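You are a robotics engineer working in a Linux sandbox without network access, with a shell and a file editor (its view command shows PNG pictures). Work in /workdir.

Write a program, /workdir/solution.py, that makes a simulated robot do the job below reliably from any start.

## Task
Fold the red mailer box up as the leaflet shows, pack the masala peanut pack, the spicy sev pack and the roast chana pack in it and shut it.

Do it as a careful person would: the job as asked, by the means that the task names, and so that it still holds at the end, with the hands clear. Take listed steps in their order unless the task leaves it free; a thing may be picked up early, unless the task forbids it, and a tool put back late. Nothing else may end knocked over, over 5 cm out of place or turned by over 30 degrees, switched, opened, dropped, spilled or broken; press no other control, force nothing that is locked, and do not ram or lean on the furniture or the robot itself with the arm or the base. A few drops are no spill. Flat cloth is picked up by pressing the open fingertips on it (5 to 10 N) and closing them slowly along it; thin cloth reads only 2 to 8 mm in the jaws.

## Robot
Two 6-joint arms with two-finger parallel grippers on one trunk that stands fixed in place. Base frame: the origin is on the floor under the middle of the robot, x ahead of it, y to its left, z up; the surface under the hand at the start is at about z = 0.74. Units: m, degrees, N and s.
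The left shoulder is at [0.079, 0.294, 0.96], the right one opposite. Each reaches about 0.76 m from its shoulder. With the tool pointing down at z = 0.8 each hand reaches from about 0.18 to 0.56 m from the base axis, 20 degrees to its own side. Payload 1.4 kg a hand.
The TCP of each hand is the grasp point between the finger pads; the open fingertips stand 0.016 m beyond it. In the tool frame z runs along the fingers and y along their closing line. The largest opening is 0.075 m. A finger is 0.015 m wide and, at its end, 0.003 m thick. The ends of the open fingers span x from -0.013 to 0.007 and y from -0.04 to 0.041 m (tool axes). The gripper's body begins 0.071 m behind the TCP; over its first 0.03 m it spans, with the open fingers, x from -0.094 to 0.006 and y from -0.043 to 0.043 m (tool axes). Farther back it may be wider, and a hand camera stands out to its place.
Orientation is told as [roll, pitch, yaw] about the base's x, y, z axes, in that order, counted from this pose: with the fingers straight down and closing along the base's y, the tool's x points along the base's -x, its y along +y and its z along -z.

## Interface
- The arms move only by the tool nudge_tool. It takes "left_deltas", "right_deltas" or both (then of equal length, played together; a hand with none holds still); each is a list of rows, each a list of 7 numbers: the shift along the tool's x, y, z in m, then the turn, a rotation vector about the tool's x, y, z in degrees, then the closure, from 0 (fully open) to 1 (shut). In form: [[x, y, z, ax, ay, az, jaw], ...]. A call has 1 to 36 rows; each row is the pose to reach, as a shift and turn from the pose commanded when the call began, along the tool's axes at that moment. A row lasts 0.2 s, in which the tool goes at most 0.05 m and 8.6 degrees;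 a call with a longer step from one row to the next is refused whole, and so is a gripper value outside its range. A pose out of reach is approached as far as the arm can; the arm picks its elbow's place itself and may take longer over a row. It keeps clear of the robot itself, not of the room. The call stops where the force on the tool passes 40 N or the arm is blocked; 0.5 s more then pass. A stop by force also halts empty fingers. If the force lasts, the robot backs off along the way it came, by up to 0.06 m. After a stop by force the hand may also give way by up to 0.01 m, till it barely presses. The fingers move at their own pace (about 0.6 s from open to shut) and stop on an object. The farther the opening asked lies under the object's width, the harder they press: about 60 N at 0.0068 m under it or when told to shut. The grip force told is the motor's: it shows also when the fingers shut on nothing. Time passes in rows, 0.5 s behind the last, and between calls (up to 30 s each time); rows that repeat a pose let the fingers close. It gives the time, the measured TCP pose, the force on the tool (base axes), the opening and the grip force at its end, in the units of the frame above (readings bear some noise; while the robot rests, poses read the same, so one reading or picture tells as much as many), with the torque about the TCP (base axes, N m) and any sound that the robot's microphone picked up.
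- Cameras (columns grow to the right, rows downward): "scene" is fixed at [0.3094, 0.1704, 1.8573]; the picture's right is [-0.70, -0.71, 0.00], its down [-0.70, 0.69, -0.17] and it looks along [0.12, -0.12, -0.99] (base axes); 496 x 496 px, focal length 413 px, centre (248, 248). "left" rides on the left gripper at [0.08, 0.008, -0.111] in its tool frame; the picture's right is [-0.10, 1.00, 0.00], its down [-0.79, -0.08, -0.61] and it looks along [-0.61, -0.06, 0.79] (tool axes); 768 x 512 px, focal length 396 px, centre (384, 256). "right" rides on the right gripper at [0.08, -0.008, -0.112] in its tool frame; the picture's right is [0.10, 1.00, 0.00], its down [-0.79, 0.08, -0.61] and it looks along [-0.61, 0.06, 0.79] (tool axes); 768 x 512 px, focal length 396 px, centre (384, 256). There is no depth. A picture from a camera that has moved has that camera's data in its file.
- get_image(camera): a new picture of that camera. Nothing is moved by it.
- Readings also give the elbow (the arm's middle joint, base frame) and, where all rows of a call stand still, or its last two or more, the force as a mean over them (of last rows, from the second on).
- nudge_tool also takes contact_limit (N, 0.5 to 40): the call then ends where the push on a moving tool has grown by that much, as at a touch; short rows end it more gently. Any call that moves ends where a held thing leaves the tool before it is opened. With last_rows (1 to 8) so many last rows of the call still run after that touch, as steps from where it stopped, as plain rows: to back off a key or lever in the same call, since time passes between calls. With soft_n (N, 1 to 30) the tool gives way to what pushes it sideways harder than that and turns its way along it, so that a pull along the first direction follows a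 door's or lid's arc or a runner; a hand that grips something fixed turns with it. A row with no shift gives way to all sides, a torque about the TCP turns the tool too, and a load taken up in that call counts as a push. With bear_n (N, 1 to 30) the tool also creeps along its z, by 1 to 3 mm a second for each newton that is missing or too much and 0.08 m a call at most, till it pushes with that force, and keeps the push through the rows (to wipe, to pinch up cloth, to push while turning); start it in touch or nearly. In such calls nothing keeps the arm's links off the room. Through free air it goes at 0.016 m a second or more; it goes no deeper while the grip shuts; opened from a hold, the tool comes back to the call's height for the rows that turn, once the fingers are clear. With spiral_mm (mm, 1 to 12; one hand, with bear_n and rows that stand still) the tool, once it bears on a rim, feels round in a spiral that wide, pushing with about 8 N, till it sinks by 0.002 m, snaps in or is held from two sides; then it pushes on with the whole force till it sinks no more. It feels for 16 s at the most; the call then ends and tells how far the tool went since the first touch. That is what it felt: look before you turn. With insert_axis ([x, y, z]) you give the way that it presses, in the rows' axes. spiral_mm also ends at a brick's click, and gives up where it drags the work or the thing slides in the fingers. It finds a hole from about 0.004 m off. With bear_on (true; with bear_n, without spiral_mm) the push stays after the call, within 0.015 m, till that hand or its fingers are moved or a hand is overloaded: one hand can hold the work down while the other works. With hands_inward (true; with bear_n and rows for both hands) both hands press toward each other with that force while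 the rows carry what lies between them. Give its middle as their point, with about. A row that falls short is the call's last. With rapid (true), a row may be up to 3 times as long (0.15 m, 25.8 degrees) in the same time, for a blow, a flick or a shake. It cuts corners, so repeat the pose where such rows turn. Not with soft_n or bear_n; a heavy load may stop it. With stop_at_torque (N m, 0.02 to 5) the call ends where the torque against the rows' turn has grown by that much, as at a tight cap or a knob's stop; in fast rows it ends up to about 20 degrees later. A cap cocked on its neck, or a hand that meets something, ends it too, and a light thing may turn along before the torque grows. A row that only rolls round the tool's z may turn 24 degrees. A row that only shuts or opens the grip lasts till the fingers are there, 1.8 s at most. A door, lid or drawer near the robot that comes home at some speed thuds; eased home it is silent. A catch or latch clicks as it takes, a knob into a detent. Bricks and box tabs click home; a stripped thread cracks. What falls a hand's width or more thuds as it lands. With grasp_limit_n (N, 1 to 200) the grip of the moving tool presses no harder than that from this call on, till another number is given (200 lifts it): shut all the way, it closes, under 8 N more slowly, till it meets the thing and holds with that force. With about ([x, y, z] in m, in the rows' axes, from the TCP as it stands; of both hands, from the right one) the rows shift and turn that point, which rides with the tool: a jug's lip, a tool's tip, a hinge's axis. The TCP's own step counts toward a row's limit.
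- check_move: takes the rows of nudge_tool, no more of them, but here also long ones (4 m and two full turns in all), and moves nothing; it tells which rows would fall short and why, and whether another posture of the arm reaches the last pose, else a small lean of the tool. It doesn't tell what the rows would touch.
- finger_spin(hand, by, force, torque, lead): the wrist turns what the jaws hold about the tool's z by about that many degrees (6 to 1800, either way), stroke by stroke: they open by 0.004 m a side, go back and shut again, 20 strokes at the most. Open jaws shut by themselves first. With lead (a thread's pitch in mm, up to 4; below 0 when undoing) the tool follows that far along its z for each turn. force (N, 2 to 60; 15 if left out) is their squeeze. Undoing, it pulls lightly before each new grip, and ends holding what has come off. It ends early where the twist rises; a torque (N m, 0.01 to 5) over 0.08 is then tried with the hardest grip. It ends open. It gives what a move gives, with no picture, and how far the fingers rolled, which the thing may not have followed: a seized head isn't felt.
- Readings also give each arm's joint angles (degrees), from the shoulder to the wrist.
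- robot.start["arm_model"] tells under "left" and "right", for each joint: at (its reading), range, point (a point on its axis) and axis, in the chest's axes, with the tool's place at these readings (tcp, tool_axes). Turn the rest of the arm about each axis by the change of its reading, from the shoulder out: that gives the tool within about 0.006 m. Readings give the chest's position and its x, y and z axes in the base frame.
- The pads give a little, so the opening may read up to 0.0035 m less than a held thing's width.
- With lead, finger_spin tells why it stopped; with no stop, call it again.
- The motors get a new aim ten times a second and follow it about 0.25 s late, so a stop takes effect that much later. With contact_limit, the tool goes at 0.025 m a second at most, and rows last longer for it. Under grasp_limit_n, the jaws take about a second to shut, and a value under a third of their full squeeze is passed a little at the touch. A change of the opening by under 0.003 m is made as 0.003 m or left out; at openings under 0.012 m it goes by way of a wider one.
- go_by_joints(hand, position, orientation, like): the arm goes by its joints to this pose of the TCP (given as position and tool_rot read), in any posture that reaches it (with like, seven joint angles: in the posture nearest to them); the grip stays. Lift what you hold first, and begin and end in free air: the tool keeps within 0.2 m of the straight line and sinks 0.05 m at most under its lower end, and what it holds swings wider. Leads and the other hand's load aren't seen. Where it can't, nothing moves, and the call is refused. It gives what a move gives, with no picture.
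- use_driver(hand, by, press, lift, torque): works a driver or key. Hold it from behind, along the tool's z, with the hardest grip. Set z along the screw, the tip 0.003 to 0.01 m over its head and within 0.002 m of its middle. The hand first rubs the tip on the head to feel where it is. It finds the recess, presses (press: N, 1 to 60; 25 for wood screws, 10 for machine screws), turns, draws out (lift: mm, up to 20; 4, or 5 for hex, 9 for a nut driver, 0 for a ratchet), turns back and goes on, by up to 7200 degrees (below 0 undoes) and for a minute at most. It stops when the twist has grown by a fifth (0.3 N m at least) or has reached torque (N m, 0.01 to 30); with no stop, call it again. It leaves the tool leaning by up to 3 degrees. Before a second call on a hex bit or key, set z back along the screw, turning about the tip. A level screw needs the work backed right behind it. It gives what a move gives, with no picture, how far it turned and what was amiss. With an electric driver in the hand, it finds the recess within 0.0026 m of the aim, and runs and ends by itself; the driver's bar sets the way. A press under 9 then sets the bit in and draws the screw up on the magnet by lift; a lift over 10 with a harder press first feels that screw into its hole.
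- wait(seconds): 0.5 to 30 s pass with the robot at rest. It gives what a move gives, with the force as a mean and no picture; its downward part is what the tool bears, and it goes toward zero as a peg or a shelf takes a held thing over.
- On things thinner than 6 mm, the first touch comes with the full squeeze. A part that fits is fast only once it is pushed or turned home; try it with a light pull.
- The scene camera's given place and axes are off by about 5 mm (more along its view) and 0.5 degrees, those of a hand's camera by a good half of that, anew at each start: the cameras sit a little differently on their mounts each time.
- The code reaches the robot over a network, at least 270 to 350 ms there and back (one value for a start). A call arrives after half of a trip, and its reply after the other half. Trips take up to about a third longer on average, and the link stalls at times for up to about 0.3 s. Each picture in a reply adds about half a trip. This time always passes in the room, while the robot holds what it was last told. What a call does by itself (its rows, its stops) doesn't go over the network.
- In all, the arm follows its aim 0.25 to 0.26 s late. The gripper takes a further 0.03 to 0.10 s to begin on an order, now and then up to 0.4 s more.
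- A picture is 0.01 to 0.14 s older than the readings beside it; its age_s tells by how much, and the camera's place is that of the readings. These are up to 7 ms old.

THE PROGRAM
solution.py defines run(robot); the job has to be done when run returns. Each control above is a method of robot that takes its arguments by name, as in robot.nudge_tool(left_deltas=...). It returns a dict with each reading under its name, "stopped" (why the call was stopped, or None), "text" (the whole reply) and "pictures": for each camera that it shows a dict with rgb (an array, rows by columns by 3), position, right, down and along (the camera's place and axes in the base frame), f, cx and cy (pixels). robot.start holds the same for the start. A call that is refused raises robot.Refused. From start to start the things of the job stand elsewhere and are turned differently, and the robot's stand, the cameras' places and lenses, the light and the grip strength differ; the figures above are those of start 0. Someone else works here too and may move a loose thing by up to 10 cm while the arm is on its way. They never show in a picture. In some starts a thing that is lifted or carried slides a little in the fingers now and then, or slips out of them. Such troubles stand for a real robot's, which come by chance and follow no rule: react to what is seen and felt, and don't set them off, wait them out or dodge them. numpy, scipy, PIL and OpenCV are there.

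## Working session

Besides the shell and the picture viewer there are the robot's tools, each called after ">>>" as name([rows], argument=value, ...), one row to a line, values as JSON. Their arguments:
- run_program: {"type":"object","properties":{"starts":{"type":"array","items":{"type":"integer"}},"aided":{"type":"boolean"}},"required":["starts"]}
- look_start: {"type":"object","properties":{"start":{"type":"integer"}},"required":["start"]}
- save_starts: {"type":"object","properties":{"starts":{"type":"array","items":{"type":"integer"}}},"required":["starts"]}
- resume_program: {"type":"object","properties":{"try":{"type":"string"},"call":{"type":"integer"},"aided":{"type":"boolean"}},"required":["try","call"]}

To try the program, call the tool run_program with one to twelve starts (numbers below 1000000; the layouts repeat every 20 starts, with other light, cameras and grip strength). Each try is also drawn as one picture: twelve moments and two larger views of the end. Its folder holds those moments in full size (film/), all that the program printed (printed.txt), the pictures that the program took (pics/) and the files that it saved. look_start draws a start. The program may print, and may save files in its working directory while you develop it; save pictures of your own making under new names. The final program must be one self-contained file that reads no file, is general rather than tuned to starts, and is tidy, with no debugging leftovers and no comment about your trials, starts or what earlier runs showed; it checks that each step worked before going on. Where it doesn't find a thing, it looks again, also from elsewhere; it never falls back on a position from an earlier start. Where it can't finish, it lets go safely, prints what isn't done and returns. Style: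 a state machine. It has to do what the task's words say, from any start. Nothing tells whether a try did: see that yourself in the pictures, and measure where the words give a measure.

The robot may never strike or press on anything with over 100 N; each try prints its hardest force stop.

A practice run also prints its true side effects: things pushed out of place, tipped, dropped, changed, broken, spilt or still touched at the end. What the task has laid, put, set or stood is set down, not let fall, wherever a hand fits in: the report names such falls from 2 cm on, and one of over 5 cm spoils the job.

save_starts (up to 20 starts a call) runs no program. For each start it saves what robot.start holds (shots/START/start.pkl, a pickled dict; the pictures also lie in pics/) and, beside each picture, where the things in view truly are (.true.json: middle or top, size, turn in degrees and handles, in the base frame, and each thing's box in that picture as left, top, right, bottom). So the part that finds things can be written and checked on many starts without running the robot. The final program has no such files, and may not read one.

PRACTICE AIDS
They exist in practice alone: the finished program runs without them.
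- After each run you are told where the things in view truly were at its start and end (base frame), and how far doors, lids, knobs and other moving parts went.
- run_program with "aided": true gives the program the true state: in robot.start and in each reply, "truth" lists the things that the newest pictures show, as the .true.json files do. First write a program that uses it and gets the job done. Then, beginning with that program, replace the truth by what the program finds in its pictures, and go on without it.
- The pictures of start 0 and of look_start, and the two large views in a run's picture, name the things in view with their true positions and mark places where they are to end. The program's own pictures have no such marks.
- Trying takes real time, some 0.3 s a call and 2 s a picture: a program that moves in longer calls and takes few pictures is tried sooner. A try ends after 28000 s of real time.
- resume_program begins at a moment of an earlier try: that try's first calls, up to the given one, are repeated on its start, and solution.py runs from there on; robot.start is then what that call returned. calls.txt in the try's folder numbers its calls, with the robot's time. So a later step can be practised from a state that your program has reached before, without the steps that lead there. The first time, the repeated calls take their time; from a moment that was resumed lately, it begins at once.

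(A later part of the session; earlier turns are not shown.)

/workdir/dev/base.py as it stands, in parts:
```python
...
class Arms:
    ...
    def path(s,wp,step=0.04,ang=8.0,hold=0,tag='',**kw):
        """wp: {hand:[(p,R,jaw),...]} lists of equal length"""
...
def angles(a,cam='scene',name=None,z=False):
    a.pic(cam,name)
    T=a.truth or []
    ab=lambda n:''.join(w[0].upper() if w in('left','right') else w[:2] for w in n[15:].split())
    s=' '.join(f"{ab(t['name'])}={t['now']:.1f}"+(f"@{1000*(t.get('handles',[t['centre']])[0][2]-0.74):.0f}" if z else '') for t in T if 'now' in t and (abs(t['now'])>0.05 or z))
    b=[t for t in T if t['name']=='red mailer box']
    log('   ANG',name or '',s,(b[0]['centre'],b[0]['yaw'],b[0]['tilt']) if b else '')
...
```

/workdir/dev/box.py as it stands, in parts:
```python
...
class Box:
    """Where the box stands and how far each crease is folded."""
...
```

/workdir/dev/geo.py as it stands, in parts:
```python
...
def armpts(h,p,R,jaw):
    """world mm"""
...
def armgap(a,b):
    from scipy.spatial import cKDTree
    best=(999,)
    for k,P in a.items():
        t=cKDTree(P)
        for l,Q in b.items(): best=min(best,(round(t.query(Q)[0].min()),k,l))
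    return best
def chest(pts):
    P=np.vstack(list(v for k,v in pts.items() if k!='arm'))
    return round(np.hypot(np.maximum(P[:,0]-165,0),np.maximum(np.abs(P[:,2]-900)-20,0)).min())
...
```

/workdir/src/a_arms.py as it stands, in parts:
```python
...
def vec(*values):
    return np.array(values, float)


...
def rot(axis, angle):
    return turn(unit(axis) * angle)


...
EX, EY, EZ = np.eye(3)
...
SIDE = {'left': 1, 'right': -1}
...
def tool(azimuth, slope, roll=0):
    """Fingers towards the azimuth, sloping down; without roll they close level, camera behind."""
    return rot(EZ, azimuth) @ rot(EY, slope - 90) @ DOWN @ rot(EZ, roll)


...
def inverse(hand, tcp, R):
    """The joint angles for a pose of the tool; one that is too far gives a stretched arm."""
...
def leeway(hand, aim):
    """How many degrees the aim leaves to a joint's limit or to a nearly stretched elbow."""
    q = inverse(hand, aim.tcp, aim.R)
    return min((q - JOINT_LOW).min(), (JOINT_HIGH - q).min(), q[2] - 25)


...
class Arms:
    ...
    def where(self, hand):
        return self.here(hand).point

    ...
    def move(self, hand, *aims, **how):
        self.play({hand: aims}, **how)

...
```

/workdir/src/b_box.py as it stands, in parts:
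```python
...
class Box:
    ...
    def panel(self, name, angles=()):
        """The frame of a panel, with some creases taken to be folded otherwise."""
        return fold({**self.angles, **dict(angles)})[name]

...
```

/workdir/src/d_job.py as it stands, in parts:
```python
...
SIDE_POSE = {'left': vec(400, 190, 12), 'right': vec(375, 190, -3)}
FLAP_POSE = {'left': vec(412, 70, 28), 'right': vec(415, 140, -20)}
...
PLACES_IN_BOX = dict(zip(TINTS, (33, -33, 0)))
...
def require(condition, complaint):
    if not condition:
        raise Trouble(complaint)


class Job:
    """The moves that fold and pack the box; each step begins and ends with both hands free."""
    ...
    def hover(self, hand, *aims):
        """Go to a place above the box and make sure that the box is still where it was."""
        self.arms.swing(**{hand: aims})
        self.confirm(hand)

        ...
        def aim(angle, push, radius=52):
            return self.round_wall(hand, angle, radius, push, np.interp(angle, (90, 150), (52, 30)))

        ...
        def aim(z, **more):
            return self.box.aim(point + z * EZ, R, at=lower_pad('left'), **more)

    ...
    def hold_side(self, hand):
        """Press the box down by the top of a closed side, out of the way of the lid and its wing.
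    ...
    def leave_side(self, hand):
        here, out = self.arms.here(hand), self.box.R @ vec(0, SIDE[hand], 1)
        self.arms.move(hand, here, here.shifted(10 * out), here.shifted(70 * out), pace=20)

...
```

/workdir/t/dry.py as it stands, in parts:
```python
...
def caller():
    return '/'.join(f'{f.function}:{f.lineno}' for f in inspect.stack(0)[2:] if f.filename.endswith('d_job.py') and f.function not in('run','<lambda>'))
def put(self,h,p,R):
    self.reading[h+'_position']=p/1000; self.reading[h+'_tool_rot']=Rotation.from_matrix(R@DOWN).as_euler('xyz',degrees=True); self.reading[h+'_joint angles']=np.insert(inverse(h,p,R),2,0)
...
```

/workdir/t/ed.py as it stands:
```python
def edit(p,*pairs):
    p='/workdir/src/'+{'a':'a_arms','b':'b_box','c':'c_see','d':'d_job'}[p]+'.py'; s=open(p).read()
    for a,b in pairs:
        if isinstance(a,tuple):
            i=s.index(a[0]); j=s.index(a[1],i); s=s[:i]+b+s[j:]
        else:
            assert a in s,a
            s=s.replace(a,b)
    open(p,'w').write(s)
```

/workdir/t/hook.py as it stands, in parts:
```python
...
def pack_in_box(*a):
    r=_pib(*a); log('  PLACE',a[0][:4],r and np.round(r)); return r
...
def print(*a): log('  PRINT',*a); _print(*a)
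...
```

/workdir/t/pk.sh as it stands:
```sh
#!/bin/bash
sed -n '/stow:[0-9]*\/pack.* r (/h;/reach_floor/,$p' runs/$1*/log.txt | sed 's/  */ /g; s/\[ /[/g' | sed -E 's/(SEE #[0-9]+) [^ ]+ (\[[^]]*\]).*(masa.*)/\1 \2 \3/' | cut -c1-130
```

```bash
cd /workdir; t/pk.sh 127_start82 | grep -v "park\|find_pack\|hover\|confirm" | sed -n 1,75p | cut -c1-110
```

```text
m #349 reach_floor:786/stow:811 r at[-6 31 80] e[-3 -2 0] w41
m #350 reach_floor:788/stow:811 r at[-2 31 8] e[-6 -2 1] w41
m #351 release:803/stow:811 r at[6 35 9] e[-3 2 1] w41
j #352 release:804/stow:811 r (47.0,) w47.2
m #353 leave_box:795/release:806 r at[-29 33 124] e[1 0 -1] w47
 SEE #354 [400. 62. 25. 0.] masa[5 34 12]0 spic[-64 -214 17]-10 roas[11 -228 17]-7
s #355 find_in_box:843/pack:855 r at[-1 1 -3] e[-1 1 -3] w75
 PLACE masa [9. 33.]
L #360 inspect:134 slr 0.97 [404 60 25] d[3.8 -2. 0.3] Rt86(80)
== 13 pack the spicy sev pack #360 t700 real923
s #365 pick:747/pack:853 r at[-76 -242 94] e[1 1 3] w64
m #367 pick:755/pack:853 r at[-59 -203 10] e[1 0 6] w64
j #368 pick:761/pack:853 r (0, 16) w41.0
m #369 pick:764/pack:853 r at[-63 -202 110] e[-3 1 -4] w41
m #373 reach_floor:786/stow:811 r at[-6 -33 80] e[-3 0 0] w41
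m #374 reach_floor:788/stow:811 r at[0 -33 6] e[-5 0 -1] w41
m #375 release:803/stow:811 r at[8 -32 8] e[-1 1 1] w41
j #376 release:804/stow:811 r (47.0,) w47.2
m #377 leave_box:795/release:806 r at[-28 -33 123] e[2 0 -2] w47
 SEE #378 [400. 62. 25. 0.] masa[5 34 12]0 spic[-5 -32 12]-1 roas[11 -227 17]-7
s #379 find_in_box:843/pack:855 r at[1 1 2] e[1 1 2] w75
 PLACE spic [-1. -32.]
L #384 inspect:134 slr 0.97 [404 60 25] d[3.9 -2.2 0.3] Rt86(80)
== 14 pack the roast chana pack #384 t735 real962
m #388 reach_floor:786/make_room:825 r at[-6 1 82] e[-3 1 2] w0
m #389 reach_floor:788/make_room:825 r at[0 1 5] e[-5 1 -1] w0
m #390 make_room:827/pack:851 r at[5 1 8] e[0 1 1] w40
m #391 leave_box:795/make_room:829 r at[-28 1 123] e[2 1 -2] w40
 SEE #392 [401. 61. 25. 0.] masa[8 50 12]-6 spic[-1 -48 12]2 roas[11 -226 17]-7
s #397 pick:747/pack:853 r at[-3 -261 103] e[2 1 4] w64
m #399 pick:755/pack:853 r at[16 -204 12] e[1 0 4] w64
j #400 pick:761/pack:853 r (0, 16) w41.0
m #401 pick:764/pack:853 r at[10 -204 113] e[-5 0 -5] w41
m #405 reach_floor:786/stow:811 r at[-6 0 79] e[-3 0 -1] w41
m #406 reach_floor:788/stow:811 r at[2 0 11] e[-3 0 4] w41
m #407 release:803/stow:811 r at[9 2 11] e[0 2 3] w41
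j #408 release:804/stow:811 r (47.0,) w47.2
m #409 leave_box:795/release:806 r at[-28 1 125] e[2 1 0] w47
 SEE #410 [397. 60. 25. 0.] masa[9 52 12]-5 spic[-3 -48 12]2 roas[-11 2 12]0
s #411 find_in_box:843/pack:855 r at[1 2 2] e[1 2 2] w75
 PLACE roas [-13. 1.]
m #416 reach_floor:786/set_back:816 r at[-6 1 81] e[-3 0 1] w50
m #417 reach_floor:788/set_back:816 r at[-1 2 5] e[-5 1 -2] w50
m #418 set_back:818/pack:858 r at[-14 1 6] e[-1 0 -2] w50
j #419 set_back:819/pack:858 r (0, 16) w41.0
m #420 release:803/set_back:820 r at[8 2 9] e[-1 1 1] w41
j #421 release:804/set_back:820 r (47.0,) w47.2
m #422 leave_box:795/release:806 r at[-27 2 124] e[3 1 -1] w47
 SEE #423 [397. 60. 25. 0.] masa[9 52 12]-6 spic[-3 -52 12]4 roas[9 2 12]0
L #427 inspect:134 slr 0.95 [401 58 25] d[3.6 -2.3 0. ] Rt86(80)
== 14 pack the roast chana pack #427 t802 real1032
s #428 find_in_box:843/pack:848 r at[-1 2 2] e[-1 2 2] w75
 PLACE roas [10. 3.]
s #430 close_up:836/pack:861 r at[-36 25 123] e[0 0 -2] w0
m #431 close_up:837/pack:861 r at[-4 86 17] e[-2 -2 3] w0
 SEE #432 [396. 62. 24. 0.] masa[8 52 12]-5 spic[-2 -52 12]4 roas[9 3 12]0
m #433 close_up:839/pack:861 r at[-1 77 18] e[0 9 4] w0
 SEE #434 [396. 62. 24. 0.] masa[10 47 12]-3 spic[-2 -52 12]4 roas[9 3 12]0
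m #435 close_up:840/pack:861 r at[-35 26 123] e[1 1 -2] w0
 SEE #436 [396. 62. 24. 0.] masa[9 45 12]-1 spic[-2 -52 12]4 roas[9 3 12]0
s #437 close_up:836/pack:862 r at[-36 -24 126] e[0 1 1] w0
m #438 close_up:837/pack:862 r at[-3 -84 14] e[-2 4 0] w0
 SEE #439 [397. 59. 25. 0.] masa[10 46 12]-2 spic[-2 -51 12]4 roas[10 2 12]-1
m #440 close_up:839/pack:862 r at[-3 -69 16] e[-1 -1 2] w0
 SEE #441 [397. 59. 25. 0.] masa[10 46 12]-2 spic[0 -42 12]-1 roas[10 2 12]-1
m #442 close_up:840/pack:862 r at[-39 -25 121] e[-3 0 -4] w0
 SEE #443 [397. 59. 25. 0.] masa[10 46 12]-2 spic[0 -42 12]-1 roas[10 2 12]-1
L #447 inspect:134 slr 0.96 [401 57 25] d[4. -2. -0.1] Rt86(81)
== 15 shut the lid #447 t834 real1069
m #451 hold_side:608/shut:948 r at[6 -90 59] e[1 -2 3] w11
m #452 hold_side:611/shut:948 r at[7 -96 56] e[0 -1 -3] w11
m #453 hold_side:611/shut:948 r at[6 -95 54] e[0 0 -2] w12
m #457 feel_front:902/lead_tuck_in:911 l at[-74 -27 58] e[1 -2 2] w38
m #458 feel_front:903/lead_tuck_in:911 l at[-57 -23 57] e[-1 2 1] w38
m #459 feel_front:905/lead_tuck_in:911 l at[-78 79 129] e[0 -1 -1] w38
```

```bash
cd /workdir; sed -n '/^== 9 /,$p' runs/127_start87/log.txt | sed 's/  */ /g; s/\[ /[/g' | cut -c1-170 | head -70; sed -n 626,724p src/d_job.py
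```

```text
== 9 fold the left wing #286 t559 real732
s #287 hover:141/hold_front:458 r at[-57 -56 122] e[-1 -1 1] w52
L #289 confirm:137/hover:142 sr 0.87 [409 70 26] d[0.8 -1.6 0.4] Rt86(80)
m #290 hold_front:459/fold_left_wing:681 r at[-56 -55 37] e[0 0 3] w52
j #291 pinch:163/hold_front:460 r (0, 30) w2.2
m #292 lean:160/hold_front:461 r at[-59 -56 32] e[-2 -1 -2] w2
s #293 wring:636/fold_wing:658 l at[97 181 114] e[-1 1 1] w52
m #294 wring:637/fold_wing:658 l at[98 111 110] e[1 1 -3] w52
j #295 pinch:163/wring:638 l (0, 30) w2.3
m #296 wring:639/fold_wing:658 l at[81 99 129] e[0 0 2] w2
j #297 wring:640/fold_wing:658 l (22,) w22.4
m #298 wring:641/fold_wing:658 l at[53 132 155] e[1 -1 1] w22
m #299 fold_wing:659/fold_left_wing:682 l at[75 162 131] e[-2 1 0] w50
m #300 fold_wing:662/fold_left_wing:682 l at[82 134 125] e[0 1 -3] w50
m #301 fold_wing:663/fold_left_wing:682 l at[95 49 121] e[4 6 2] w14
m #302 fold_wing:667/fold_left_wing:682 l at[96 41 115] e[-1 1 1] w11
m #303 fold_wing:669/fold_left_wing:682 l at[59 153 146] e[-2 -1 0] w70
m #304 lean:160/let_go:167 r at[-57 -56 34] e[1 1 2] w2
j #305 let_go:168/fold_left_wing:683 r (30,) w30.4
m #306 let_go:170/fold_left_wing:683 r at[-77 -102 135] e[1 0 -1] w30
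s #307 park:127/inspect:130 l at[147 337 202] e[-1 -2 -3] w75
s #307 park:127/inspect:130 r at[-196 -219 205] e[2 1 0] w75
L #310 inspect:134 slr 0.94 0.94 0.89 [411 69 26] d[1.3 -1.3 0.6] lid-43 Lw94 Rt86(80)
== 10 fold the tuck flap #310 t607 real797
s #311 hover:141/hold_front:458 r at[-57 -55 122] e[-1 0 0] w52
L #313 confirm:137/hover:142 sr 0.82 [412 69 26] d[2. -1.1 0.5] Rt86(80)
m #314 hold_front:459/fold_tuck:692 r at[-56 -54 36] e[0 1 3] w52
j #315 pinch:163/hold_front:460 r (0, 30) w2.3
m #316 lean:160/hold_front:461 r at[-59 -56 32] e[-2 0 -3] w2
s #317 wring:636/fold_tuck:695 l at[165 118 187] e[-1 1 1] w52
m #318 wring:637/fold_tuck:695 l at[147 56 161] e[1 2 -3] w52
j #319 pinch:163/wring:638 l (0, 30) w2.3
m #320 wring:639/fold_tuck:695 l at[103 54 183] e[0 0 1] w2
j #321 wring:640/fold_tuck:695 l (22,) w22.4
m #322 wring:641/fold_tuck:695 l at[96 100 203] e[2 -1 1] w22
m #323 lean:160/let_go:167 r at[-59 -55 34] e[0 1 2] w2
j #324 let_go:168/fold_tuck:696 r (30,) w30.4
m #325 let_go:170/fold_tuck:696 r at[-78 -100 134] e[1 1 -2] w30
s #326 park:127/inspect:130 l at[138 342 206] e[-2 -2 1] w75
s #326 park:127/inspect:130 r at[-196 -219 205] e[0 2 0] w74
L #329 inspect:134 slr 0.93 0.93 0.93 [410 67 25] d[1. -1.7 0.4] lid-34 tuck49 Rt86(80)
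== 11 crease the tuck flap #329 t648 real859
s #330 hover:141/press_tuck:711 r at[-9 -2 254] e[-2 -2 0] w0
L #332 confirm:137/hover:142 sr 0.93 [409 67 25] d[0.3 -1.7 -0. ] Rt86(80)
m #333 press_tuck:713 r at[102 1 224] e[0 1 5] w0
m #334 press_tuck:714 r at[69 2 162] e[0 2 3] w0
m #335 press_tuck:717 r at[58 -3 134] e[-11 -3 -25] w0
m #336 press_tuck:719 r at[96 0 236] e[-1 0 -5] w0
m #337 press_tuck:720 r at[-10 0 249] e[2 0 -2] w0
s #338 park:127/inspect:130 l at[139 344 207] e[-1 -2 2] w75
s #338 park:127/inspect:130 r at[-190 -222 206] e[1 1 1] w75
L #341 inspect:134 slr 0.07 0.07 0.08 0.06 0.08 0.15 0.12 [409 67 25] d[134.3 81.3 -6. ] tilt64.0 lid-34(-40)~8 tuck49~8 Rt86(80)
 PRINT Trouble while trying to crease the tuck flap: the box is not to be made out
== 99 back off #341 t673 real891
j #343 back_off:180 l (75.0,) w75.0
j #345 back_off:180 r (75.0,) w75.0
s #346 park:127/inspect:130 l at[140 345 207] e[0 -1 2] w75
s #346 park:127/inspect:130 r at[-190 -222 206] e[1 0 1] w75
L #349 inspect:134/back_off:188 slr 0.17 0.22 0.21 0.16 0.21 0.20 0.11 0.13 0.13 [409 67 25] d[134.3 81.3 -6. ] tilt64.0 lid-34(-40)~12 tuck49~12 Lw94~12 Rw90~12 Rt86(80)
 PRINT Trouble while trying to back off: the box is not to be made out
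== 99 back off #349 t688 real914
j #351 back_off:180 l (75.0,) w75.0
j #353 back_off:180 r (75.0,) w75.0
s #354 park:127/inspect:130 l at[140 345 206] e[0 -1 1] w75
s #354 park:127/inspect:130 r at[-191 -222 205] e[1 0 0] w75
L #357 inspect:134/back_off:188 slr 0.15 0.21 0.23 0.15 0.16 0.12 0.12 [409 67 25] d[134.3 81.3 -6. ] tilt64.0 lid-34(-40)~12 tuck49~12 Lw94~12 Rw90~12 Rt86(80)
 PRINT Trouble while trying to back off: the box is not to be made out
== 99 back off #357 t706 real936
j #359 back_off:180 l (75.0,) w75.0
j #361 back_off:180 r (75.0,) w75.0
    # ---- the flaps of the lid

    def on_lid(self, panel, angles, point, R, push=(0, 0, 0), **more):
        """An aim in a panel's flat coordinates, with the tool turned as if the panel stood upright."""
        frame, shift = self.box.panel(panel, angles)
        return self.box.aim(frame @ vec(*point) + shift, frame @ rot(EY, 90) @ R, frame @ vec(*push), **more)

    def wring(self, hand, aim, first, most, rest):
        """Pinch a flap, turn it over its crease and let it come back to where it rests."""
        arms = self.arms
        arms.swing(**{hand: [aim(first, 70).but(gap=52)]})
        arms.move(hand, aim(first), pace=30)
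        self.pinch(hand, 30)
        arms.move(hand, *map(aim, np.r_[np.linspace(first, most, 15)[1:], np.linspace(most, rest, 7)[1:]]))
        arms.jaws(hand, 22)
        arms.move(hand, aim(rest, 52), pace=30)

    def fold_wing(self, hand):
        """Fold a wing so far onto the lid that it springs back to square."""
        arms, s, name, R = self.arms, SIDE[hand], f'{hand} wing', tool(-SIDE[hand] * 88, 13)

        def held(angle, out=0):
            return self.on_lid(name, {name: angle}, (184, s * (110 + out), CARD / 2), tool(-s * 90, 18))

        def astride(angle, gap, push=0, radius=39):
            along, normal = vec(0, s * cosd(angle), sind(angle)), vec(0, -s * sind(angle), cosd(angle))
            return self.on_lid('lid', {}, vec(184, s * 81.6, CARD / 2) + radius * along - CARD / 2 * normal, R,
                               push * normal, at=(0, -np.sign(R[0, 1]) * gap / 2, 16), gap=gap)

        self.eyes.expect({name: 90}, 10)
        self.eyes.expect({'lid': self.box.angles['lid']}, 8)
        if self.box.angles[name] < 30:
            self.wring(hand, held, self.box.angles[name], 95, 50)
            arms.move(hand, astride(20, 50, 0, 85), pace=25)
        else:
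            arms.swing(**{hand: [astride(20, 50, 0, 85)]})
        arms.move(hand, astride(25, 50, 0, 55), pace=25)
        arms.move(hand, *[astride(*row) for row in (
            (45, 60, 0), (60, 62, 0.5), (75, 62, 1), (90, 58, 2), (105, 52, 2.5), (120, 44, 2), (135, 36, 1.5),
            (150, 26, 1), (168, 14, 0))], pace=12, rest=2)
        deeper = self.on_lid('lid', {}, (184, s * 40, CARD), R, gap=12.7 - 2 * self.folds[name])
        arms.move(hand, astride(150, 30), deeper.but(gap=30), deeper, pace=12, rest=2)
        self.folds[name] += 1
        arms.move(hand, astride(150, 35), astride(120, 60), astride(90, 70), astride(70, 70, 0, 50),
                  astride(35, 70, 0, 88), pace=22)

    def fold_right_wing(self):
        self.carry_by_side(FLAP_POSE['right'])
        self.lean('left', 12)
        self.fold_wing('right')
        self.park('right')
        self.carry('left', FLAP_POSE['left'])
        self.let_go('left')

    def fold_left_wing(self):
        self.hold_front(90)
        self.fold_wing('left')
        self.let_go('right')

    def fold_tuck(self):
        lid = self.box.angles['lid']

        def held(angle, out=0):
            return self.on_lid('tuck', {'tuck': angle, 'lid': np.interp(angle, (0, 70), (lid, -28))},
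                               (254 + out * sind(25), 54 + out * cosd(25), CARD / 2), tool(-90, 25))

        self.hold_front(90)
        self.eyes.expect({'tuck': 52})
        self.eyes.expect({'lid': lid}, 8)
        self.wring('left', held, self.box.angles['tuck'], 105, 54)
        self.let_go('right')

    def press_tuck(self):
        """Crease the tuck flap further, yet only so far that it will spring against the front wall and hold the lid.

        The flat side of the fingers presses on its edge, straight towards the lid's crease, so the lid stays put.
        """
        arms, box = self.arms, self.box
        start = vec(box.angles['lid'], box.angles['tuck'])

        def aim(share, push=0, over=0):
            R, t = box.panel('tuck', zip(('lid', 'tuck'), start + share * (vec(-41, 123) - start)))
            return box.aim(R @ vec(289, 0, 0) + t + over * EZ, tool(0, 13), push * tool(0, 13)[:, 0],
                           at=(6.5, 0, -45), gap=0)

        self.hover('right', aim(0, over=40).shifted(box.R @ vec(-110, 0, 0), gap=0))
        self.eyes.expect({'lid': -34, 'tuck': 60}, 8)
        arms.move('right', aim(0, over=30), aim(0, over=5), pace=25)
        arms.move('right', *[aim(share, 1 + 3.5 * share) for share in np.linspace(0, 1, 6)], pace=10, rest=1)
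        for push in (5.5, 7, 8.5):
            if arms.where('right')[2] > aim(1).point[2] + 2:
                arms.move('right', aim(1, push), pace=8, rest=1)
        depth = arms.where('right')[2] - aim(1).point[2]
        arms.move('right', aim(0.8, 2), aim(0.5, 1), aim(0.1), aim(0.1, over=30), pace=15)
        arms.move('right', arms.aim['right'].shifted(box.R @ vec(-110, 0, 10)))
        require(depth < 10, 'the tuck flap does not give')
        self.creased = True

    # ---- packing
```

```bash
cd /workdir; for r in runs/11[1678]_* runs/123_* runs/127_*; do [ -f $r/log.txt ] && sed -n '/^== 11 /,/^== 12 /p' $r/log.txt | grep -E "^m .*press_tuck|^L.*inspect" | sed 's/  */ /g; s/\[ /[/g' | awk -v r=${r#runs/} '/^m/{n++; if(n>=2) e=e" "$(NF-3) "," $(NF-2) "," $(NF-1)} /^L/{match($0,/lid[^ ]* tuck[^ ]*/); t=substr($0,RSTART,RLENGTH)} END{if(n) print r, n-4, e, t}' | sed -E 's/ e\[[^ ]* e\[[^ ]* (lid|$)/ \1/'; done | paste - - | cut -c1-170; sed -n 262,296p src/d_job.py; sed -n 595,626p src/d_job.py
```

```text
111_start40 0  e[0,1,1] lid-39 tuck64	111_start41 0  e[-2,0,-1] lid-38 tuck62
111_start42 0  e[-2,0,-2] lid-42 tuck64	111_start43 0  e[-3,2,0] lid-38 tuck62
111_start49 1  e[0,1,2] e[-4,-1,-10] lid-41 tuck67	111_start50 0  e[-2,0,-2] lid-41 tuck63
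111_start51 0  e[-1,1,0] lid-38 tuck63	111_start52 3  e[0,1,6] e[0,1,6] e[1,1,5] e[1,1,5] lid-39 tuck68
116_start44 2  e[0,2,4] e[0,3,3] e[0,4,2] lid-34 tuck66	116_start48 0  e[-1,2,1] lid-35 tuck63
116_start54 3  e[0,2,7] e[0,2,7] e[1,2,6] e[0,2,5] lid-38 tuck67	116_start56 1  e[0,1,3] e[-6,-1,-12] lid-38(-40) tuck68(71)
116_start58 0  e[0,1,1] lid-35 tuck63	116_start59 1  e[0,1,2] e[-6,0,-14] lid-38 tuck68(71)
116_start60 0  e[1,0,2] lid-38 tuck64	116_start62 0  e[0,0,1] lid-41 tuck64
116_start63 0  e[0,-2,2] lid-35 tuck63	117_start61 0  e[-1,0,0] lid-38 tuck62
117_start64 3  e[0,2,5] e[0,3,4] e[0,2,4] e[0,3,2] lid-35 tuck67	117_start65 3  e[1,0,6] e[1,0,6] e[1,0,6] e[1,0,5] lid-38 tuck67
117_start66 3  e[1,1,5] e[1,1,5] e[1,1,4] e[1,1,3] lid-39 tuck67	117_start67 8  e[1,2,2] e[-7,-2,-18] e[-1,1,-6] e[1,2,-1] e[1,2,8] e[1,2,8] e[1,2,8] e[1,2,8] e[1,4,7] 
117_start68 3  e[-1,2,5] e[0,1,4] e[-1,2,3] e[-1,3,2] lid-36 tuck68	117_start69 3  e[0,2,4] e[0,2,4] e[0,1,3] e[0,2,2] lid-34 tuck67
117_start70 0  e[0,0,1] lid-41 tuck65	117_start71 0  e[-1,0,0] lid-39 tuck63
118_start44 0  e[-2,1,-2] lid-37 tuck62	118_start64 0  e[-2,1,-3] lid-39 tuck63
118_start67 0  e[-2,2,-1] lid-40 tuck65	118_start70 0  e[-4,-2,-4] lid-42 tuck67
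118_start72 0  e[-1,1,-1] lid-39 tuck65	118_start73 0  e[-3,-1,-4] lid-43 tuck66
118_start74 0  e[-1,2,2] lid-37 tuck64	118_start75 0  e[1,2,-1] lid-38 tuck64
123_start44 2  e[-1,3,3] e[-1,3,2] e[-1,4,2] lid-35 tuck66	123_start64 1  e[-1,2,3] e[0,1,1] lid-30 tuck65
123_start76 3  e[2,1,9] e[2,2,9] e[2,2,8] e[1,2,8] lid-39 tuck68	123_start77 1  e[0,1,3] e[-5,0,-12] lid-38 tuck69
123_start80 0  e[-1,0,-1] lid-40 tuck65	123_start81 0  e[-3,1,-3] lid-38 tuck63
127_start82 0  e[-2,0,-3] lid-41 tuck65	127_start87 1  e[0,2,3] e[-11,-3,-25] lid-34(-40)~12 tuck49~12
        if pose[2] > 45:
            arms.swing(left=[box.aim((130, 0, 270), tool(-90, 60))])

    def at_side(self, hand, z, **more):
        """The aim that has a finger on either side of the hand's side wall, clear of a folded wing."""
        x = -18 if self.box.angles[f'{hand} wing'] > 45 else 8
        return self.box.aim((x, SIDE[hand] * 89.7, z), tool(0, 65), **more)

    def straddle(self, hand, z):
        aside = self.box.R @ vec(-30, SIDE[hand] * 20, 0)
        self.hover(hand, self.at_side(hand, 170, gap=38).shifted(aside), self.at_side(hand, 95, gap=38))
        self.arms.move(hand, self.at_side(hand, 60), self.at_side(hand, z), pace=20)

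    def carry_by_side(self, pose):
        self.straddle('left', 27)
        self.pinch('left', 40)
        self.carry('left', pose)

    def bring_box(self, pose):
        """See to it that the box stands at a pose, by the means that its shape allows."""
        if pose is None or self.is_at(pose, 28) or self.is_tuck_in():
            return
        if self.is_closed('left'):
            self.carry_by_side(pose)
            self.let_go('left')
        elif self.is_folded(front=55):
            self.carry_by_front(pose)
        else:
            self.place_blank()
        self.inspect()
        require(self.is_at(pose, 40), 'the box does not go where it is needed')

    # ---- front and back wall

    def round_wall(self, hand, angle, radius, push=0, lean=52, gap=0):
        self.let_go(OTHER[hand])

    def hold_side(self, hand):
        """Press the box down by the top of a closed side, out of the way of the lid and its wing.

        The lower fingertip is set against the wall first, so that the upper one comes down on the middle of the top.
        """
        arms, box, s = self.arms, self.box, SIDE[hand]

        def aim(y, z, gap, **more):
            return box.aim((5, s * y, z), leaning_out(hand, 60), at=(5, s * gap / 2, 16), gap=gap, **more)

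        self.hover(hand, aim(135, 130, 23))
        arms.move(hand, aim(112, 55, 23), aim(95, 55, 23, pace=6), aim(88, 56, 11, pace=3.5), pace=25, rest=2)
        box.place(*box.pose + box.R @ vec(0, -5 * s, 0))
        for force in (7, 14):
            arms.move(hand, arms.here(hand, push=box.R @ vec(0, -0.12 * s, -1) * force), pace=12)
        require(box.local(arms.where(hand))[2] > 45, f'the finger has slid off the {hand} side')

    def leave_side(self, hand):
        here, out = self.arms.here(hand), self.box.R @ vec(0, SIDE[hand], 1)
        self.arms.move(hand, here, here.shifted(10 * out), here.shifted(70 * out), pace=20)

    def lock_side(self, hand):
        """Seat the tabs once more; if they still don't click, press on top of the side."""
        self.straddle(hand, 30)
        self.seat_tabs(hand)
        if not self.is_locked(hand):
            self.hold_side(hand)
            self.leave_side(hand)

    # ---- the flaps of the lid
```

```bash
cd /workdir; sed -n 1,200p t/dry.py | cut -c1-200
```

```text
"""mock run of the final-form source: joint margins and clearances. usage: dry.py starts [first state] [last state]"""
exec(open('/workdir/t/h.py').read()); sys.path.insert(0,'/workdir/dev'); sys.dont_write_bytecode=True
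import geo as G, inspect
OLD={n:n for n in('front','back','lid','tuck')}
for s in HANDS:
    for a,b in(('front ear','fear'),('back ear','bear'),('outer','outer'),('top','top'),('inner','inner'),('wing','wing')): OLD[f'{s} {a}']=b+s[0].upper()
ALL=os.environ.get('ALL'); FAST=os.environ.get('FAST'); DRAW=os.environ.get('DRAW','').split(','); ims=[]
def caller():
    return '/'.join(f'{f.function}:{f.lineno}' for f in inspect.stack(0)[2:] if f.filename.endswith('d_job.py') and f.function not in('run','<lambda>'))
def put(self,h,p,R):
    self.reading[h+'_position']=p/1000; self.reading[h+'_tool_rot']=Rotation.from_matrix(R@DOWN).as_euler('xyz',degrees=True); self.reading[h+'_joint angles']=np.insert(inverse(h,p,R),2,0)
def play(self,paths,pace=40,bend=8,rest=0,**o):
    box=JOB.box; tag=caller(); free=inspect.stack(0)[1].function=='swing'; worst={}; mm=(99,); gap=(999,); ch=999; lean=0
    cmd={h:self.rows(h,a,pace,bend) for h,a in paths.items()}; sent=dict(self.sent); self.sent={h:read_pose(self.reading,h) for h in HANDS}
    real={h:self.rows(h,[a.but(push=(0,0,0),gap=a.gap) for a in aims],20,10) for h,aims in paths.items()}; self.sent=sent
    for h,aims in paths.items():
        self.aim[h]=aims[-1]
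        for a in aims:
            q=inverse(h,a.tcp,a.R); m=min((q-JOINT_LOW).min(),(JOINT_HIGH-q).min(),q[2]-20)
            if m<mm[0]: mm=(round(m),h[0],q.round())
    CALLS[0]+=1; CALLS[1]+=max(map(len,cmd.values()))
    for i in range(max(map(len,cmd.values()))):
        for h in cmd: *self.sent[h],self.gap[h]=cmd[h][min(i,len(cmd[h])-1)]
        if not FAST or 'shove' in tag: gap=min(gap,G.armgap(*[G.armpts(h,*self.sent[h],1-self.gap[h]/75) for h in HANDS]))
    for i in range(max(map(len,real.values())))[::-1][::2 if FAST else 1][::-1]:
        for h in real:
            p,R,g=real[h][min(i,len(real[h])-1)]; put(self,h,p,R); pts=G.armpts(h,p,R,1-g/75); ch=min(ch,G.chest(pts))
            for part,P in pts.items():
                for n,c,Q,half in THINGS:
                    d=np.linalg.norm(np.maximum(np.abs((P-c)@Q)-half,0),axis=1).min()
                    if d<15 and 'pick' not in tag and d<worst.get((h[0],part,n),(99,))[0]: worst[(h[0],part,n)]=(d,part)
            for d,part,panel in [] if FAST else G.clear(pts,box.origin,box.pose[2],{OLD[k]:v for k,v in box.angles.items()},15 if free else 6):
                if not(free or ALL or panel=='table') or not free and (part[0]=='f' and int(part[1:])<=16 or part=='tip'): continue
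                k=(h[0],'f' if part[0]=='f' else part,panel)
                if d<worst.get(k,(99,))[0]: worst[k]=(d,part)
    for h in HANDS: self.reading[h+'_grip_width']=max(self.gap[h],HOLD[h],8*('roll_side' in tag))/1000
    out=' '.join(f'{k[0]}.{v[1]}-{k[2]}:{v[0]:.0f}' for k,v in sorted(worst.items(),key=lambda x:x[1][0])[:4])
    if mm[0]<5: out+=f' MARGIN{mm}'
    if gap[0]<28: out+=f' GAP{gap}'
    if ch<15: out+=f' CHEST{ch}'
    if out and (tag,out) not in SEEN: print(ST,tag,out); SEEN.add((tag,out))
    if any(d and tag.startswith(d) for d in DRAW):
        for az,el in ((box.pose[2]+270,15),(box.pose[2]+180,15),(180,89)): ims.append(G.preview(box.origin,box.pose[2],{OLD[k]:v for k,v in box.angles.items()},[G.armpts(h,*read_pose(self.reading,h),1
    return 0
def jaws(self,h,gap,force=200):
    self.gap[h]=gap; HOLD[h]=41 if force==16 else 0 if force==200 else 3; self.reading[h+'_grip_width']=max(gap,HOLD[h])/1000; CALLS[0]+=1; return 1
def look(self,*c,**k): self.views=dict.fromkeys(c,0); CALLS[2]+=len(c); self.box.angles.update(self.expected); self.expected={}; return 0
def find_blank(self,cam): t=T['red mailer box']; self.box.place(t['centre'][0]*1000,t['centre'][1]*1000,(t['yaw']+180)%180-90)
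def take(self,cam):
    v=View(cam,self.robot.start['pictures'][cam],self.arms.reading); return v
def pack_pose(n,v,e): t=T[n]; return vec(*t['centre'])*1000-(0,0,9),t['yaw']
def pack_spot(n,v,e): return np.tile(JOB.box.origin if 'is_in_box' in caller() else vec(*T[n]['centre'])*1000,(400,1)),0
_shove=Job.shove
def shove(self,poses):
    P=np.vstack([np.linspace(a,b,12) for a,b in zip([self.box.pose]+poses,poses)]); w={}
    for p in P:
        W=Box(*p).origin+RIM@rot(EZ,p[2]).T; w['x']=max(w.get('x',0),W[:,0].max())
        for n,c,Q,half in THINGS[:1]: w[n]=min(w.get(n,99),np.linalg.norm(np.maximum(np.abs((W-c)@Q)-half,0)[:,:2],axis=1).min())
    if w['x']>722 or w['tray']<15: print(ST,'shove',P[0],P[-1],np.round(list(w.values())))
    _shove(self,poses)
Arms.play,Arms.jaws,Arms.settle,Eyes.look,Eyes.find_blank,Eyes.find_fingers,Eyes.take,Job.shove=play,jaws,lambda s,h:0,look,find_blank,lambda s,v:0,take,shove
_where=Arms.where
Arms.where=lambda s,h:_where(s,h)+(10*EZ if 'touch_top' in caller() else 0)
SEEN=set(); first,last=(int(a) for a in (sys.argv[2:]+['0','99'][len(sys.argv)-2:]))
for ST in eval('['+sys.argv[1]+']'):
    T=truth_of(ST); r=still(ST)[0]; JOB=Job(r);  HOLD=dict.fromkeys(HANDS,0); CALLS=[0,0,0]; s=T['spicy sev pack']; ps=[vec(*T[n]['centre'])*1000 for n in TINTS]
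    THINGS=[('tray',vec(*ps[1][:2],747),rot(EZ,heading(ps[2]-ps[0])+90),vec(68,128,7))]+[('pack',vec(*T[n]['centre'])*1000,rot(EZ,T[n]['yaw']),vec(39,21,9)) for n in TINTS]
    for k,state in enumerate([s for s in STATES if 'again' not in s.name]+[s for s in STATES if 'again' in s.name]*(last==16)):
        if k>last: break
        if k<first:
            if k==first-1: exec(os.environ.get('SET',''))
            continue
        try: JOB.bring_box(state.pose); JOB.arms.clicks=2*(k>=4)+2*(k>=6); state.act(JOB); JOB.inspect()
        except Trouble as t: print(ST,state.name,'TROUBLE',t); JOB.eyes.look()
        if not state.is_done(JOB): print(ST,state.name,'not done')
print('calls, rows, pictures',CALLS)
if ims: sheet(ims,3,1)
```

```bash
cd /workdir; for r in runs/09[5-9]_* runs/10*_* runs/110_*; do [ -f $r/log.txt ] && sed -n '/^== 11 /,/^== 12 /p' $r/log.txt | grep -E "^m .*press_tuck|^L.*inspect" | sed 's/  */ /g; s/\[ /[/g' | awk -v r=${r#runs/} '/^m/{n++; if(n>=2) e=e" "$(NF-3) "," $(NF-2) "," $(NF-1)} /^L/{match($0,/lid[^ ]* tuck[^ ]*/); t=substr($0,RSTART,RLENGTH)} END{if(n) print r, n-4, e, t}' | sed -E 's/ e\[[^ ]* e\[[^ ]* (lid|$)/ \1/'; done | paste - - | cut -c1-170; sed -n '/^== 11 /,/^== 12 /p' runs/117_start67/log.txt | sed 's/  */ /g; s/\[ /[/g' | grep -v park | cut -c1-150 | head -24
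```

```text
095_start14 0  e[-2,4,-1] 	103_start21 0  e[-2,0,-3] lid-36 tuck62
103_start22 0  e[-2,0,-1] lid-37 tuck63	103_start23 0  e[-2,0,-3] lid-38 tuck63
103_start24 0  e[-4,1,-5] lid-36 tuck63	103_start25 0  e[-2,0,-1] lid-38 tuck63
103_start26 0  e[-2,0,-1] lid-36 tuck63	103_start37 0  e[-2,1,-2] lid-36 tuck61(64)
103_start39 0  e[-1,1,-1] lid-38 tuck64	104_start24 0  e[-2,0,0] lid-36 tuck62
104_start25 3  e[0,0,7] e[1,0,7] e[1,0,6] e[1,0,6] lid-38 tuck67	104_start26 0  e[0,1,0] lid-38 tuck63
104_start27 0  e[-1,0,-1] lid-40 tuck63	104_start28 0  e[-1,1,0] lid-37 tuck63
104_start39 0  e[-1,1,1] lid-39 tuck64	109_start24 5  e[-1,2,3] e[-1,2,1] e[-1,1,-6] e[2,0,-3] e[-1,1,3] e[-1,2,0] lid6 tuck80
110_start24 0  e[-2,2,1] 	
== 11 crease the tuck flap #388 t769 real1235
s #389 hover:137/press_tuck:706 r at[-4 -3 253] e[1 -3 0] w0
L #391 confirm:133/hover:138 sr 0.91 [414 68 25] d[1.2 -1.7 0.4] Rt86(80) Ri94(99)
m #392 press_tuck:708 r at[105 2 222] e[1 2 4] w0
m #393 press_tuck:709 r at[70 2 161] e[1 2 2] w0
m #394 press_tuck:712 r at[62 -2 141] e[-7 -2 -18] w0
m #395 press_tuck:714 r at[98 1 235] e[-1 1 -6] w0
m #396 press_tuck:715 r at[-10 2 250] e[1 2 -1] w0
L #400 inspect:130 slr 0.79 [396 55 26] d[13.3 2.6 0.2] lid-40(-43) tuck67(71) Rt86(80) Ri94(99)
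== 12 pack the masala peanut pack #400 t796 real1266
== 11 crease the tuck flap #629 t1211 real1744
s #630 hover:137/press_tuck:706 r at[-83 -1 226] e[0 -1 1] w0
L #632 confirm:133/hover:138 sr 0.96 [436 80 20] d[3.8 -2.7 0.5] tuck71 Rw93 Rt86(80)
m #633 press_tuck:708 r at[28 2 197] e[1 2 8] w0
m #634 press_tuck:709 r at[70 2 167] e[1 2 8] w0
m #635 press_tuck:712 r at[70 2 167] e[1 2 8] w0
m #636 press_tuck:712 r at[70 2 166] e[1 2 8] w0
m #637 press_tuck:712 r at[70 4 166] e[1 4 7] w0
m #638 press_tuck:714 r at[31 -1 208] e[0 -1 -5] w0
m #639 press_tuck:715 r at[-78 -1 221] e[1 -1 -1] w0
L #643 inspect:130 slr 0.85 [435 80 20] d[2.8 -2.5 0.4] lid-17(-14) tuck61(86)~8 Rt86(80)
== 15 shut the lid #643 t1238 real1768
s #644 hover:137/over_side:602 r at[13 -91 106] e[-2 -1 1] w16
L #646 confirm:133/hover:138 sr 0.98 [435 81 21] d[3.5 -1.6 0.5] tuck87 Rt86(80)
```

```bash
cd /workdir; python - <<'EOF'
import sys; sys.path.insert(0,'t')
from ed import edit
edit('d',
('''        The flat side of the fingers presses on its edge, straight towards the lid's crease, so the lid stays put.
        """
        arms, box = self.arms, self.box
        start = vec(box.angles['lid'], box.angles['tuck'])
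''','''        The flat side of the fingers presses on its edge, straight towards the lid's crease, so the lid stays put.
        The other hand keeps the box from tipping over backwards.
        """
        arms, box = self.arms, self.box
        start, force = vec(box.angles['lid'], box.angles['tuck']), 4.5 + self.repeats
'''),
('''        self.hover('right', aim(0, over=40)''','''        self.hold_side('left')
        self.hover('right', aim(0, over=40)'''),
('''*[aim(share, 1 + 3.5 * share) for share in np.linspace(0, 1, 6)], pace=10, rest=1)
        for push in (5.5, 7, 8.5):
            if arms.where('right')[2] > aim(1).point[2] + 2:
                arms.move('right', aim(1, push), pace=8, rest=1)
        depth = arms.where('right')[2] - aim(1).point[2]
''','''*[aim(share, 1 + (force - 1) * share) for share in np.linspace(0, 1, 6)], pace=10, rest=1)
        self.creased = arms.where('right')[2] < aim(1).point[2] + 8 + 3 * self.repeats
'''),
('''        require(depth < 10, 'the tuck flap does not give')
        self.creased = True
''','''        self.leave_side('left')
'''))
s=open('t/dry.py').read().replace("'is_in_box' in caller()","'in_box' in caller()")
s=s.replace("_shove=Job.shove","def pack_in_box(n,v,e,b): return 5,PLACES_IN_BOX[n]\n_shove=Job.shove")
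open('t/dry.py','w').write(s)
EOF
time python t/dry.py 7 0 11 2>&1 | grep -E "press_tuck|TROUBLE|not done|calls|Error"
```

```text
7 hold_side:608/press_tuck:712  CHEST5
7 hold_side:611/press_tuck:712  CHEST8
7 leave_side:616/press_tuck:720  CHEST4
calls, rows, pictures [238, 1611, 104]
real	0m55.526s
user	0m52.373s
sys	0m0.243s
```

```bash
cd /workdir; grep -n "def chest" -A8 dev/geo.py; grep -n "def armgap" -A10 dev/geo.py; grep -n "def armpts" -A26 dev/geo.py | cut -c1-200; sed -n 173,186p src/a_arms.py; cat > /tmp/hs.py <<'EOF'
exec(open('/workdir/t/h.py').read()); sys.path.insert(0,'/workdir/dev'); sys.dont_write_bytecode=True
import geo as G
for pose in (FLAP_POSE['left'],FLAP_POSE['left']+(-20,0,8),FLAP_POSE['left']+(20,-15,-8),SIDE_POSE['left']):
  box=Box(*pose)
  R,t=box.panel('tuck',{'lid':-41,'tuck':123}); r=box.aim(R@vec(289,0,0)+t,tool(0,13),at=(6.5,0,-45),gap=0)
  for slope in (65,75,85,95):
    out=[]
    for y,z,gap in((135,130,23),(112,55,23),(88,56,11),(158,126,11)):
        a=box.aim((5,y,z),rot(EX,-60)@tool(0,slope),at=(5,gap/2,16),gap=gap); P=G.armpts('left',a.tcp,a.R,1-gap/75)
        out.append(f"lee{leeway('left',a):.0f} ch{G.chest(P):.0f} gap{G.armgap(P,G.armpts('right',r.tcp,r.R,1))[0]:.0f}")
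    print(pose,slope,*out,inverse('left',a.tcp,a.R).round(),sep=' | ')
EOF
python /tmp/hs.py
```

```text
60:def chest(pts):
61-    P=np.vstack(list(v for k,v in pts.items() if k!='arm'))
62-    return round(np.hypot(np.maximum(P[:,0]-165,0),np.maximum(np.abs(P[:,2]-900)-20,0)).min())
63-def preview(O,th,ang,arms,az=200,el=30,S=400,sc=0.75,label=''):
64-    B=rot([0,0,1],th); v=A([np.cos(np.radians(az))*np.cos(np.radians(el)),np.sin(np.radians(az))*np.cos(np.radians(el)),np.sin(np.radians(el))])
65-    r=np.cross([0,0,1],v); r/=np.linalg.norm(r); u=np.cross(v,r); c=A(O)+[0,0,90]
66-    pr=lambda P:np.c_[S/2+sc*(P-c)@r,S/2-sc*(P-c)@u]
67-    im=np.full((S,S,3),(170,185,150),np.uint8); items=[]
68-    for n,(R,t) in fold(ang).items():
53:def armgap(a,b):
54-    from scipy.spatial import cKDTree
55-    best=(999,)
56-    for k,P in a.items():
57-        t=cKDTree(P)
58-        for l,Q in b.items(): best=min(best,(round(t.query(Q)[0].min()),k,l))
59-    return best
60-def chest(pts):
61-    P=np.vstack(list(v for k,v in pts.items() if k!='arm'))
62-    return round(np.hypot(np.maximum(P[:,0]-165,0),np.maximum(np.abs(P[:,2]-900)-20,0)).min())
63-def preview(O,th,ang,arms,az=200,el=30,S=400,sc=0.75,label=''):
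24:def armpts(h,p,R,jaw):
25-    """world mm"""
26-    out={k:p+v@R.T for k,v in hand(h,jaw).items()}
27-    q=inverse(h,p,R)
28-    if q is not None:
29-        _,_,P,AX=forward(h,q); n=AX[1]; up=AX[4]*SIDE[h]; W=P[4]
30-        out['wrist']=np.vstack([cyl(W+up*30,W+up*85,29),cyl(P[3]-n*35,P[3]+n*35,33),cyl(P[3],W+up*55,22)])
31-        out['arm']=np.vstack([cyl(P[2],P[3],38,18),cyl(P[1],P[2],38,18)])
32-    return out
33-def pdist(P,poly):
34-    poly=A(poly,float); a=poly; b=np.roll(poly,-1,0); d=b-a
35-    t=np.clip(((P[:,None]-a)*d).sum(-1)/np.maximum((d*d).sum(-1),1e-9),0,1); D=np.linalg.norm(P[:,None]-a-t[...,None]*d,axis=-1).min(1)
36-    c=((a[:,1]>P[:,1:2])!=(b[:,1]>P[:,1:2]))&(P[:,:1]<a[:,0]+(P[:,1:2]-a[:,1])*d[:,0]/np.where(d[:,1]==0,1e-9,d[:,1]))
37-    return np.where(c.sum(1)%2==1,0,D)
38-def clear(pts,O,th,ang,lim=12):
39-    """list of (distance, part, panel) below lim; tip parts are split into end and finger"""
40-    B=rot([0,0,1],th); T=fold(ang); res=[]
41-    for k,P in pts.items():
42-        Q=(P-A(O))@B
43-        if Q[:,2].min()<lim: res.append((round(Q[:,2].min(),1),k,'table'))
44-        for n,(R,t) in T.items():
45-            L=(Q-t)@R; m=np.abs(L[:,2]-1.35)<lim+2
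46-            if not m.any(): continue
47-            d=np.hypot(pdist(L[m,:2],PANELS[n][2]),np.maximum(np.abs(L[m,2]-1.35)-1.35,0))
48-            if d.min()<lim:
49-                kk=k
50-                if k=='tip': kk='f%d'%(16-np.tile(FING[:,2],2)[m][d<d.min()+1].min())
def leeway(hand, aim):
    """How many degrees the aim leaves to a joint's limit or to a nearly stretched elbow."""
    q = inverse(hand, aim.tcp, aim.R)
    return min((q - JOINT_LOW).min(), (JOINT_HIGH - q).min(), q[2] - 25)


def drawn_in(hand, aim):
    """The aim, moved towards the shoulder if the arm would have to stretch for it."""
    inward = unit((foot(hand) - aim.point) * (1, 1, 0))
    aims = [aim.shifted(way * inward) for way in range(0, 200, 10)]
    return next((aim for aim in aims if inverse(hand, aim.tcp, aim.R)[2] > 42), aim)


def between(first, last, count):
[412.  70.  28.] | 65 | lee8 ch16 gap140 | lee8 ch5 gap99 | lee11 ch8 gap85 | lee6 ch4 gap156 | [-11.  -6. 169. -37.  51.  52.]
[412.  70.  28.] | 75 | lee17 ch22 gap138 | lee16 ch39 gap97 | lee18 ch44 gap84 | lee16 ch10 gap154 | [-15.  -1. 159. -21.  41.  42.]
[412.  70.  28.] | 85 | lee28 ch35 gap137 | lee25 ch50 gap95 | lee27 ch60 gap81 | lee28 ch22 gap153 | [-16.   6. 147.  -2.  34.  30.]
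[412.  70.  28.] | 95 | lee30 ch53 gap135 | lee32 ch63 gap92 | lee33 ch74 gap75 | lee29 ch39 gap151 | [-16.  15. 135.  19.  31.  16.]
[392.  70.  36.] | 65 | lee-3 ch0 gap140 | lee-10 ch0 gap99 | lee-6 ch0 gap85 | lee-6 ch0 gap156 | [ -4. -27. 181. -33.  63.  62.]
[392.  70.  36.] | 75 | lee4 ch0 gap138 | lee3 ch0 gap97 | lee6 ch0 gap84 | lee2 ch0 gap154 | [-12. -17. 173. -26.  49.  53.]
[392.  70.  36.] | 85 | lee12 ch2 gap137 | lee11 ch12 gap95 | lee13 ch25 gap81 | lee11 ch0 gap153 | [-15.  -8. 164. -14.  39.  42.]
[392.  70.  36.] | 95 | lee23 ch14 gap135 | lee20 ch21 gap92 | lee22 ch34 gap75 | lee22 ch0 gap151 | [-16.   2. 153.   2.  33.  29.]
[432.  55.  20.] | 65 | lee21 ch56 gap140 | lee21 ch57 gap99 | lee23 ch60 gap85 | lee20 ch47 gap156 | [-10.   6. 155. -31.  46.  46.]
[432.  55.  20.] | 75 | lee31 ch66 gap138 | lee30 ch80 gap97 | lee31 ch88 gap84 | lee31 ch57 gap154 | [-12.  11. 144. -13.  38.  36.]
[432.  55.  20.] | 85 | lee33 ch82 gap137 | lee35 ch92 gap95 | lee37 ch100 gap81 | lee31 ch72 gap153 | [-12.  18. 131.   9.  33.  23.]
[432.  55.  20.] | 95 | lee29 ch102 gap135 | lee30 ch110 gap92 | lee31 ch118 gap75 | lee28 ch92 gap151 | [-12.  27. 117.  32.  30.   8.]
[400. 190.  12.] | 65 | lee26 ch48 gap140 | lee27 ch60 gap99 | lee28 ch66 gap85 | lee25 ch43 gap156 | [-38.  22. 123.  30.  27.  -9.]
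[400. 190.  12.] | 75 | lee27 ch62 gap138 | lee27 ch71 gap97 | lee27 ch76 gap84 | lee28 ch57 gap154 | [-36.  31. 109.  52.  30. -22.]
[400. 190.  12.] | 85 | lee23 ch81 gap137 | lee29 ch88 gap95 | lee28 ch92 gap81 | lee18 ch75 gap153 | [-34.  40.  95.  70.  33. -33.]
[400. 190.  12.] | 95 | lee7 ch104 gap135 | lee24 ch109 gap92 | lee30 ch114 gap75 | lee3 ch98 gap151 | [-31.  49.  81.  85.  38. -40.]
```

```bash
cd /workdir; python - <<'EOF'
import sys; sys.path.insert(0,'t')
from ed import edit
edit('d',
('''def leaning_out(hand, lean):
    """The tool as it comes at the hand's side wall from outside."""
    return rot(EX, -SIDE[hand] * lean) @ tool(0, 65)
''','''def leaning_out(hand, lean, slope=65):
    """The tool as it comes at the hand's side wall from outside."""
    return rot(EX, -SIDE[hand] * lean) @ tool(0, slope)
'''),
('''        arms, box, s = self.arms, self.box, SIDE[hand]

        def aim(y, z, gap, **more):
            return box.aim((5, s * y, z), leaning_out(hand, 60), at=(5, s * gap / 2, 16), gap=gap, **more)
''','''        arms, box, s, R = self.arms, self.box, SIDE[hand], leaning_out(hand, 60, 90 if hand == 'left' else 65)

        def aim(y, z, gap, **more):
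            return box.aim((5, s * y, z), R, at=(5, s * gap / 2, 16), gap=gap, **more)
'''))
EOF
ALL=1 python t/dry.py 7 0 11 2>&1 | grep -E "press_tuck|TROUBLE|not done|calls|Error"; sed -n '/^== 15 /,$p' runs/127_start82/log.txt | sed 's/  */ /g; s/\[ /[/g' | cut -c1-130 | head -12; grep -n "^== 1[01] " runs/127_start87/log.txt
```

```text
7 press_tuck:715 r.f62-tuck:6
7 press_tuck:716 r.f50-tuck:0
7 press_tuck:718 r.f42-tuck:0
calls, rows, pictures [238, 1603, 104]
== 15 shut the lid #447 t834 real1069
s #448 hover:141/hold_side:607 r at[5 -139 132] e[0 -4 2] w23
L #450 confirm:137/hover:142 sr 0.94 [402 56 25] d[4.7 -2.5 0.2] Rt86(81)
m #451 hold_side:608/shut:948 r at[6 -90 59] e[1 -2 3] w11
m #452 hold_side:611/shut:948 r at[7 -96 56] e[0 -1 -3] w11
m #453 hold_side:611/shut:948 r at[6 -95 54] e[0 0 -2] w12
s #454 hover:141/feel_front:901 l at[-78 79 131] e[0 -1 1] w38
L #456 confirm:137/hover:142 sl 0.94 [399 61 25] d[3.5 -0.9 1.3] Rt86(81)
m #457 feel_front:902/lead_tuck_in:911 l at[-74 -27 58] e[1 -2 2] w38
m #458 feel_front:903/lead_tuck_in:911 l at[-57 -23 57] e[-1 2 1] w38
m #459 feel_front:905/lead_tuck_in:911 l at[-78 79 129] e[0 -1 -1] w38
s #460 lead_tuck_in:919/shut:953 l at[125 -25 240] e[-1 0 3] w61
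303:== 10 fold the tuck flap #310 t607 real797
321:== 11 crease the tuck flap #329 t648 real859
```

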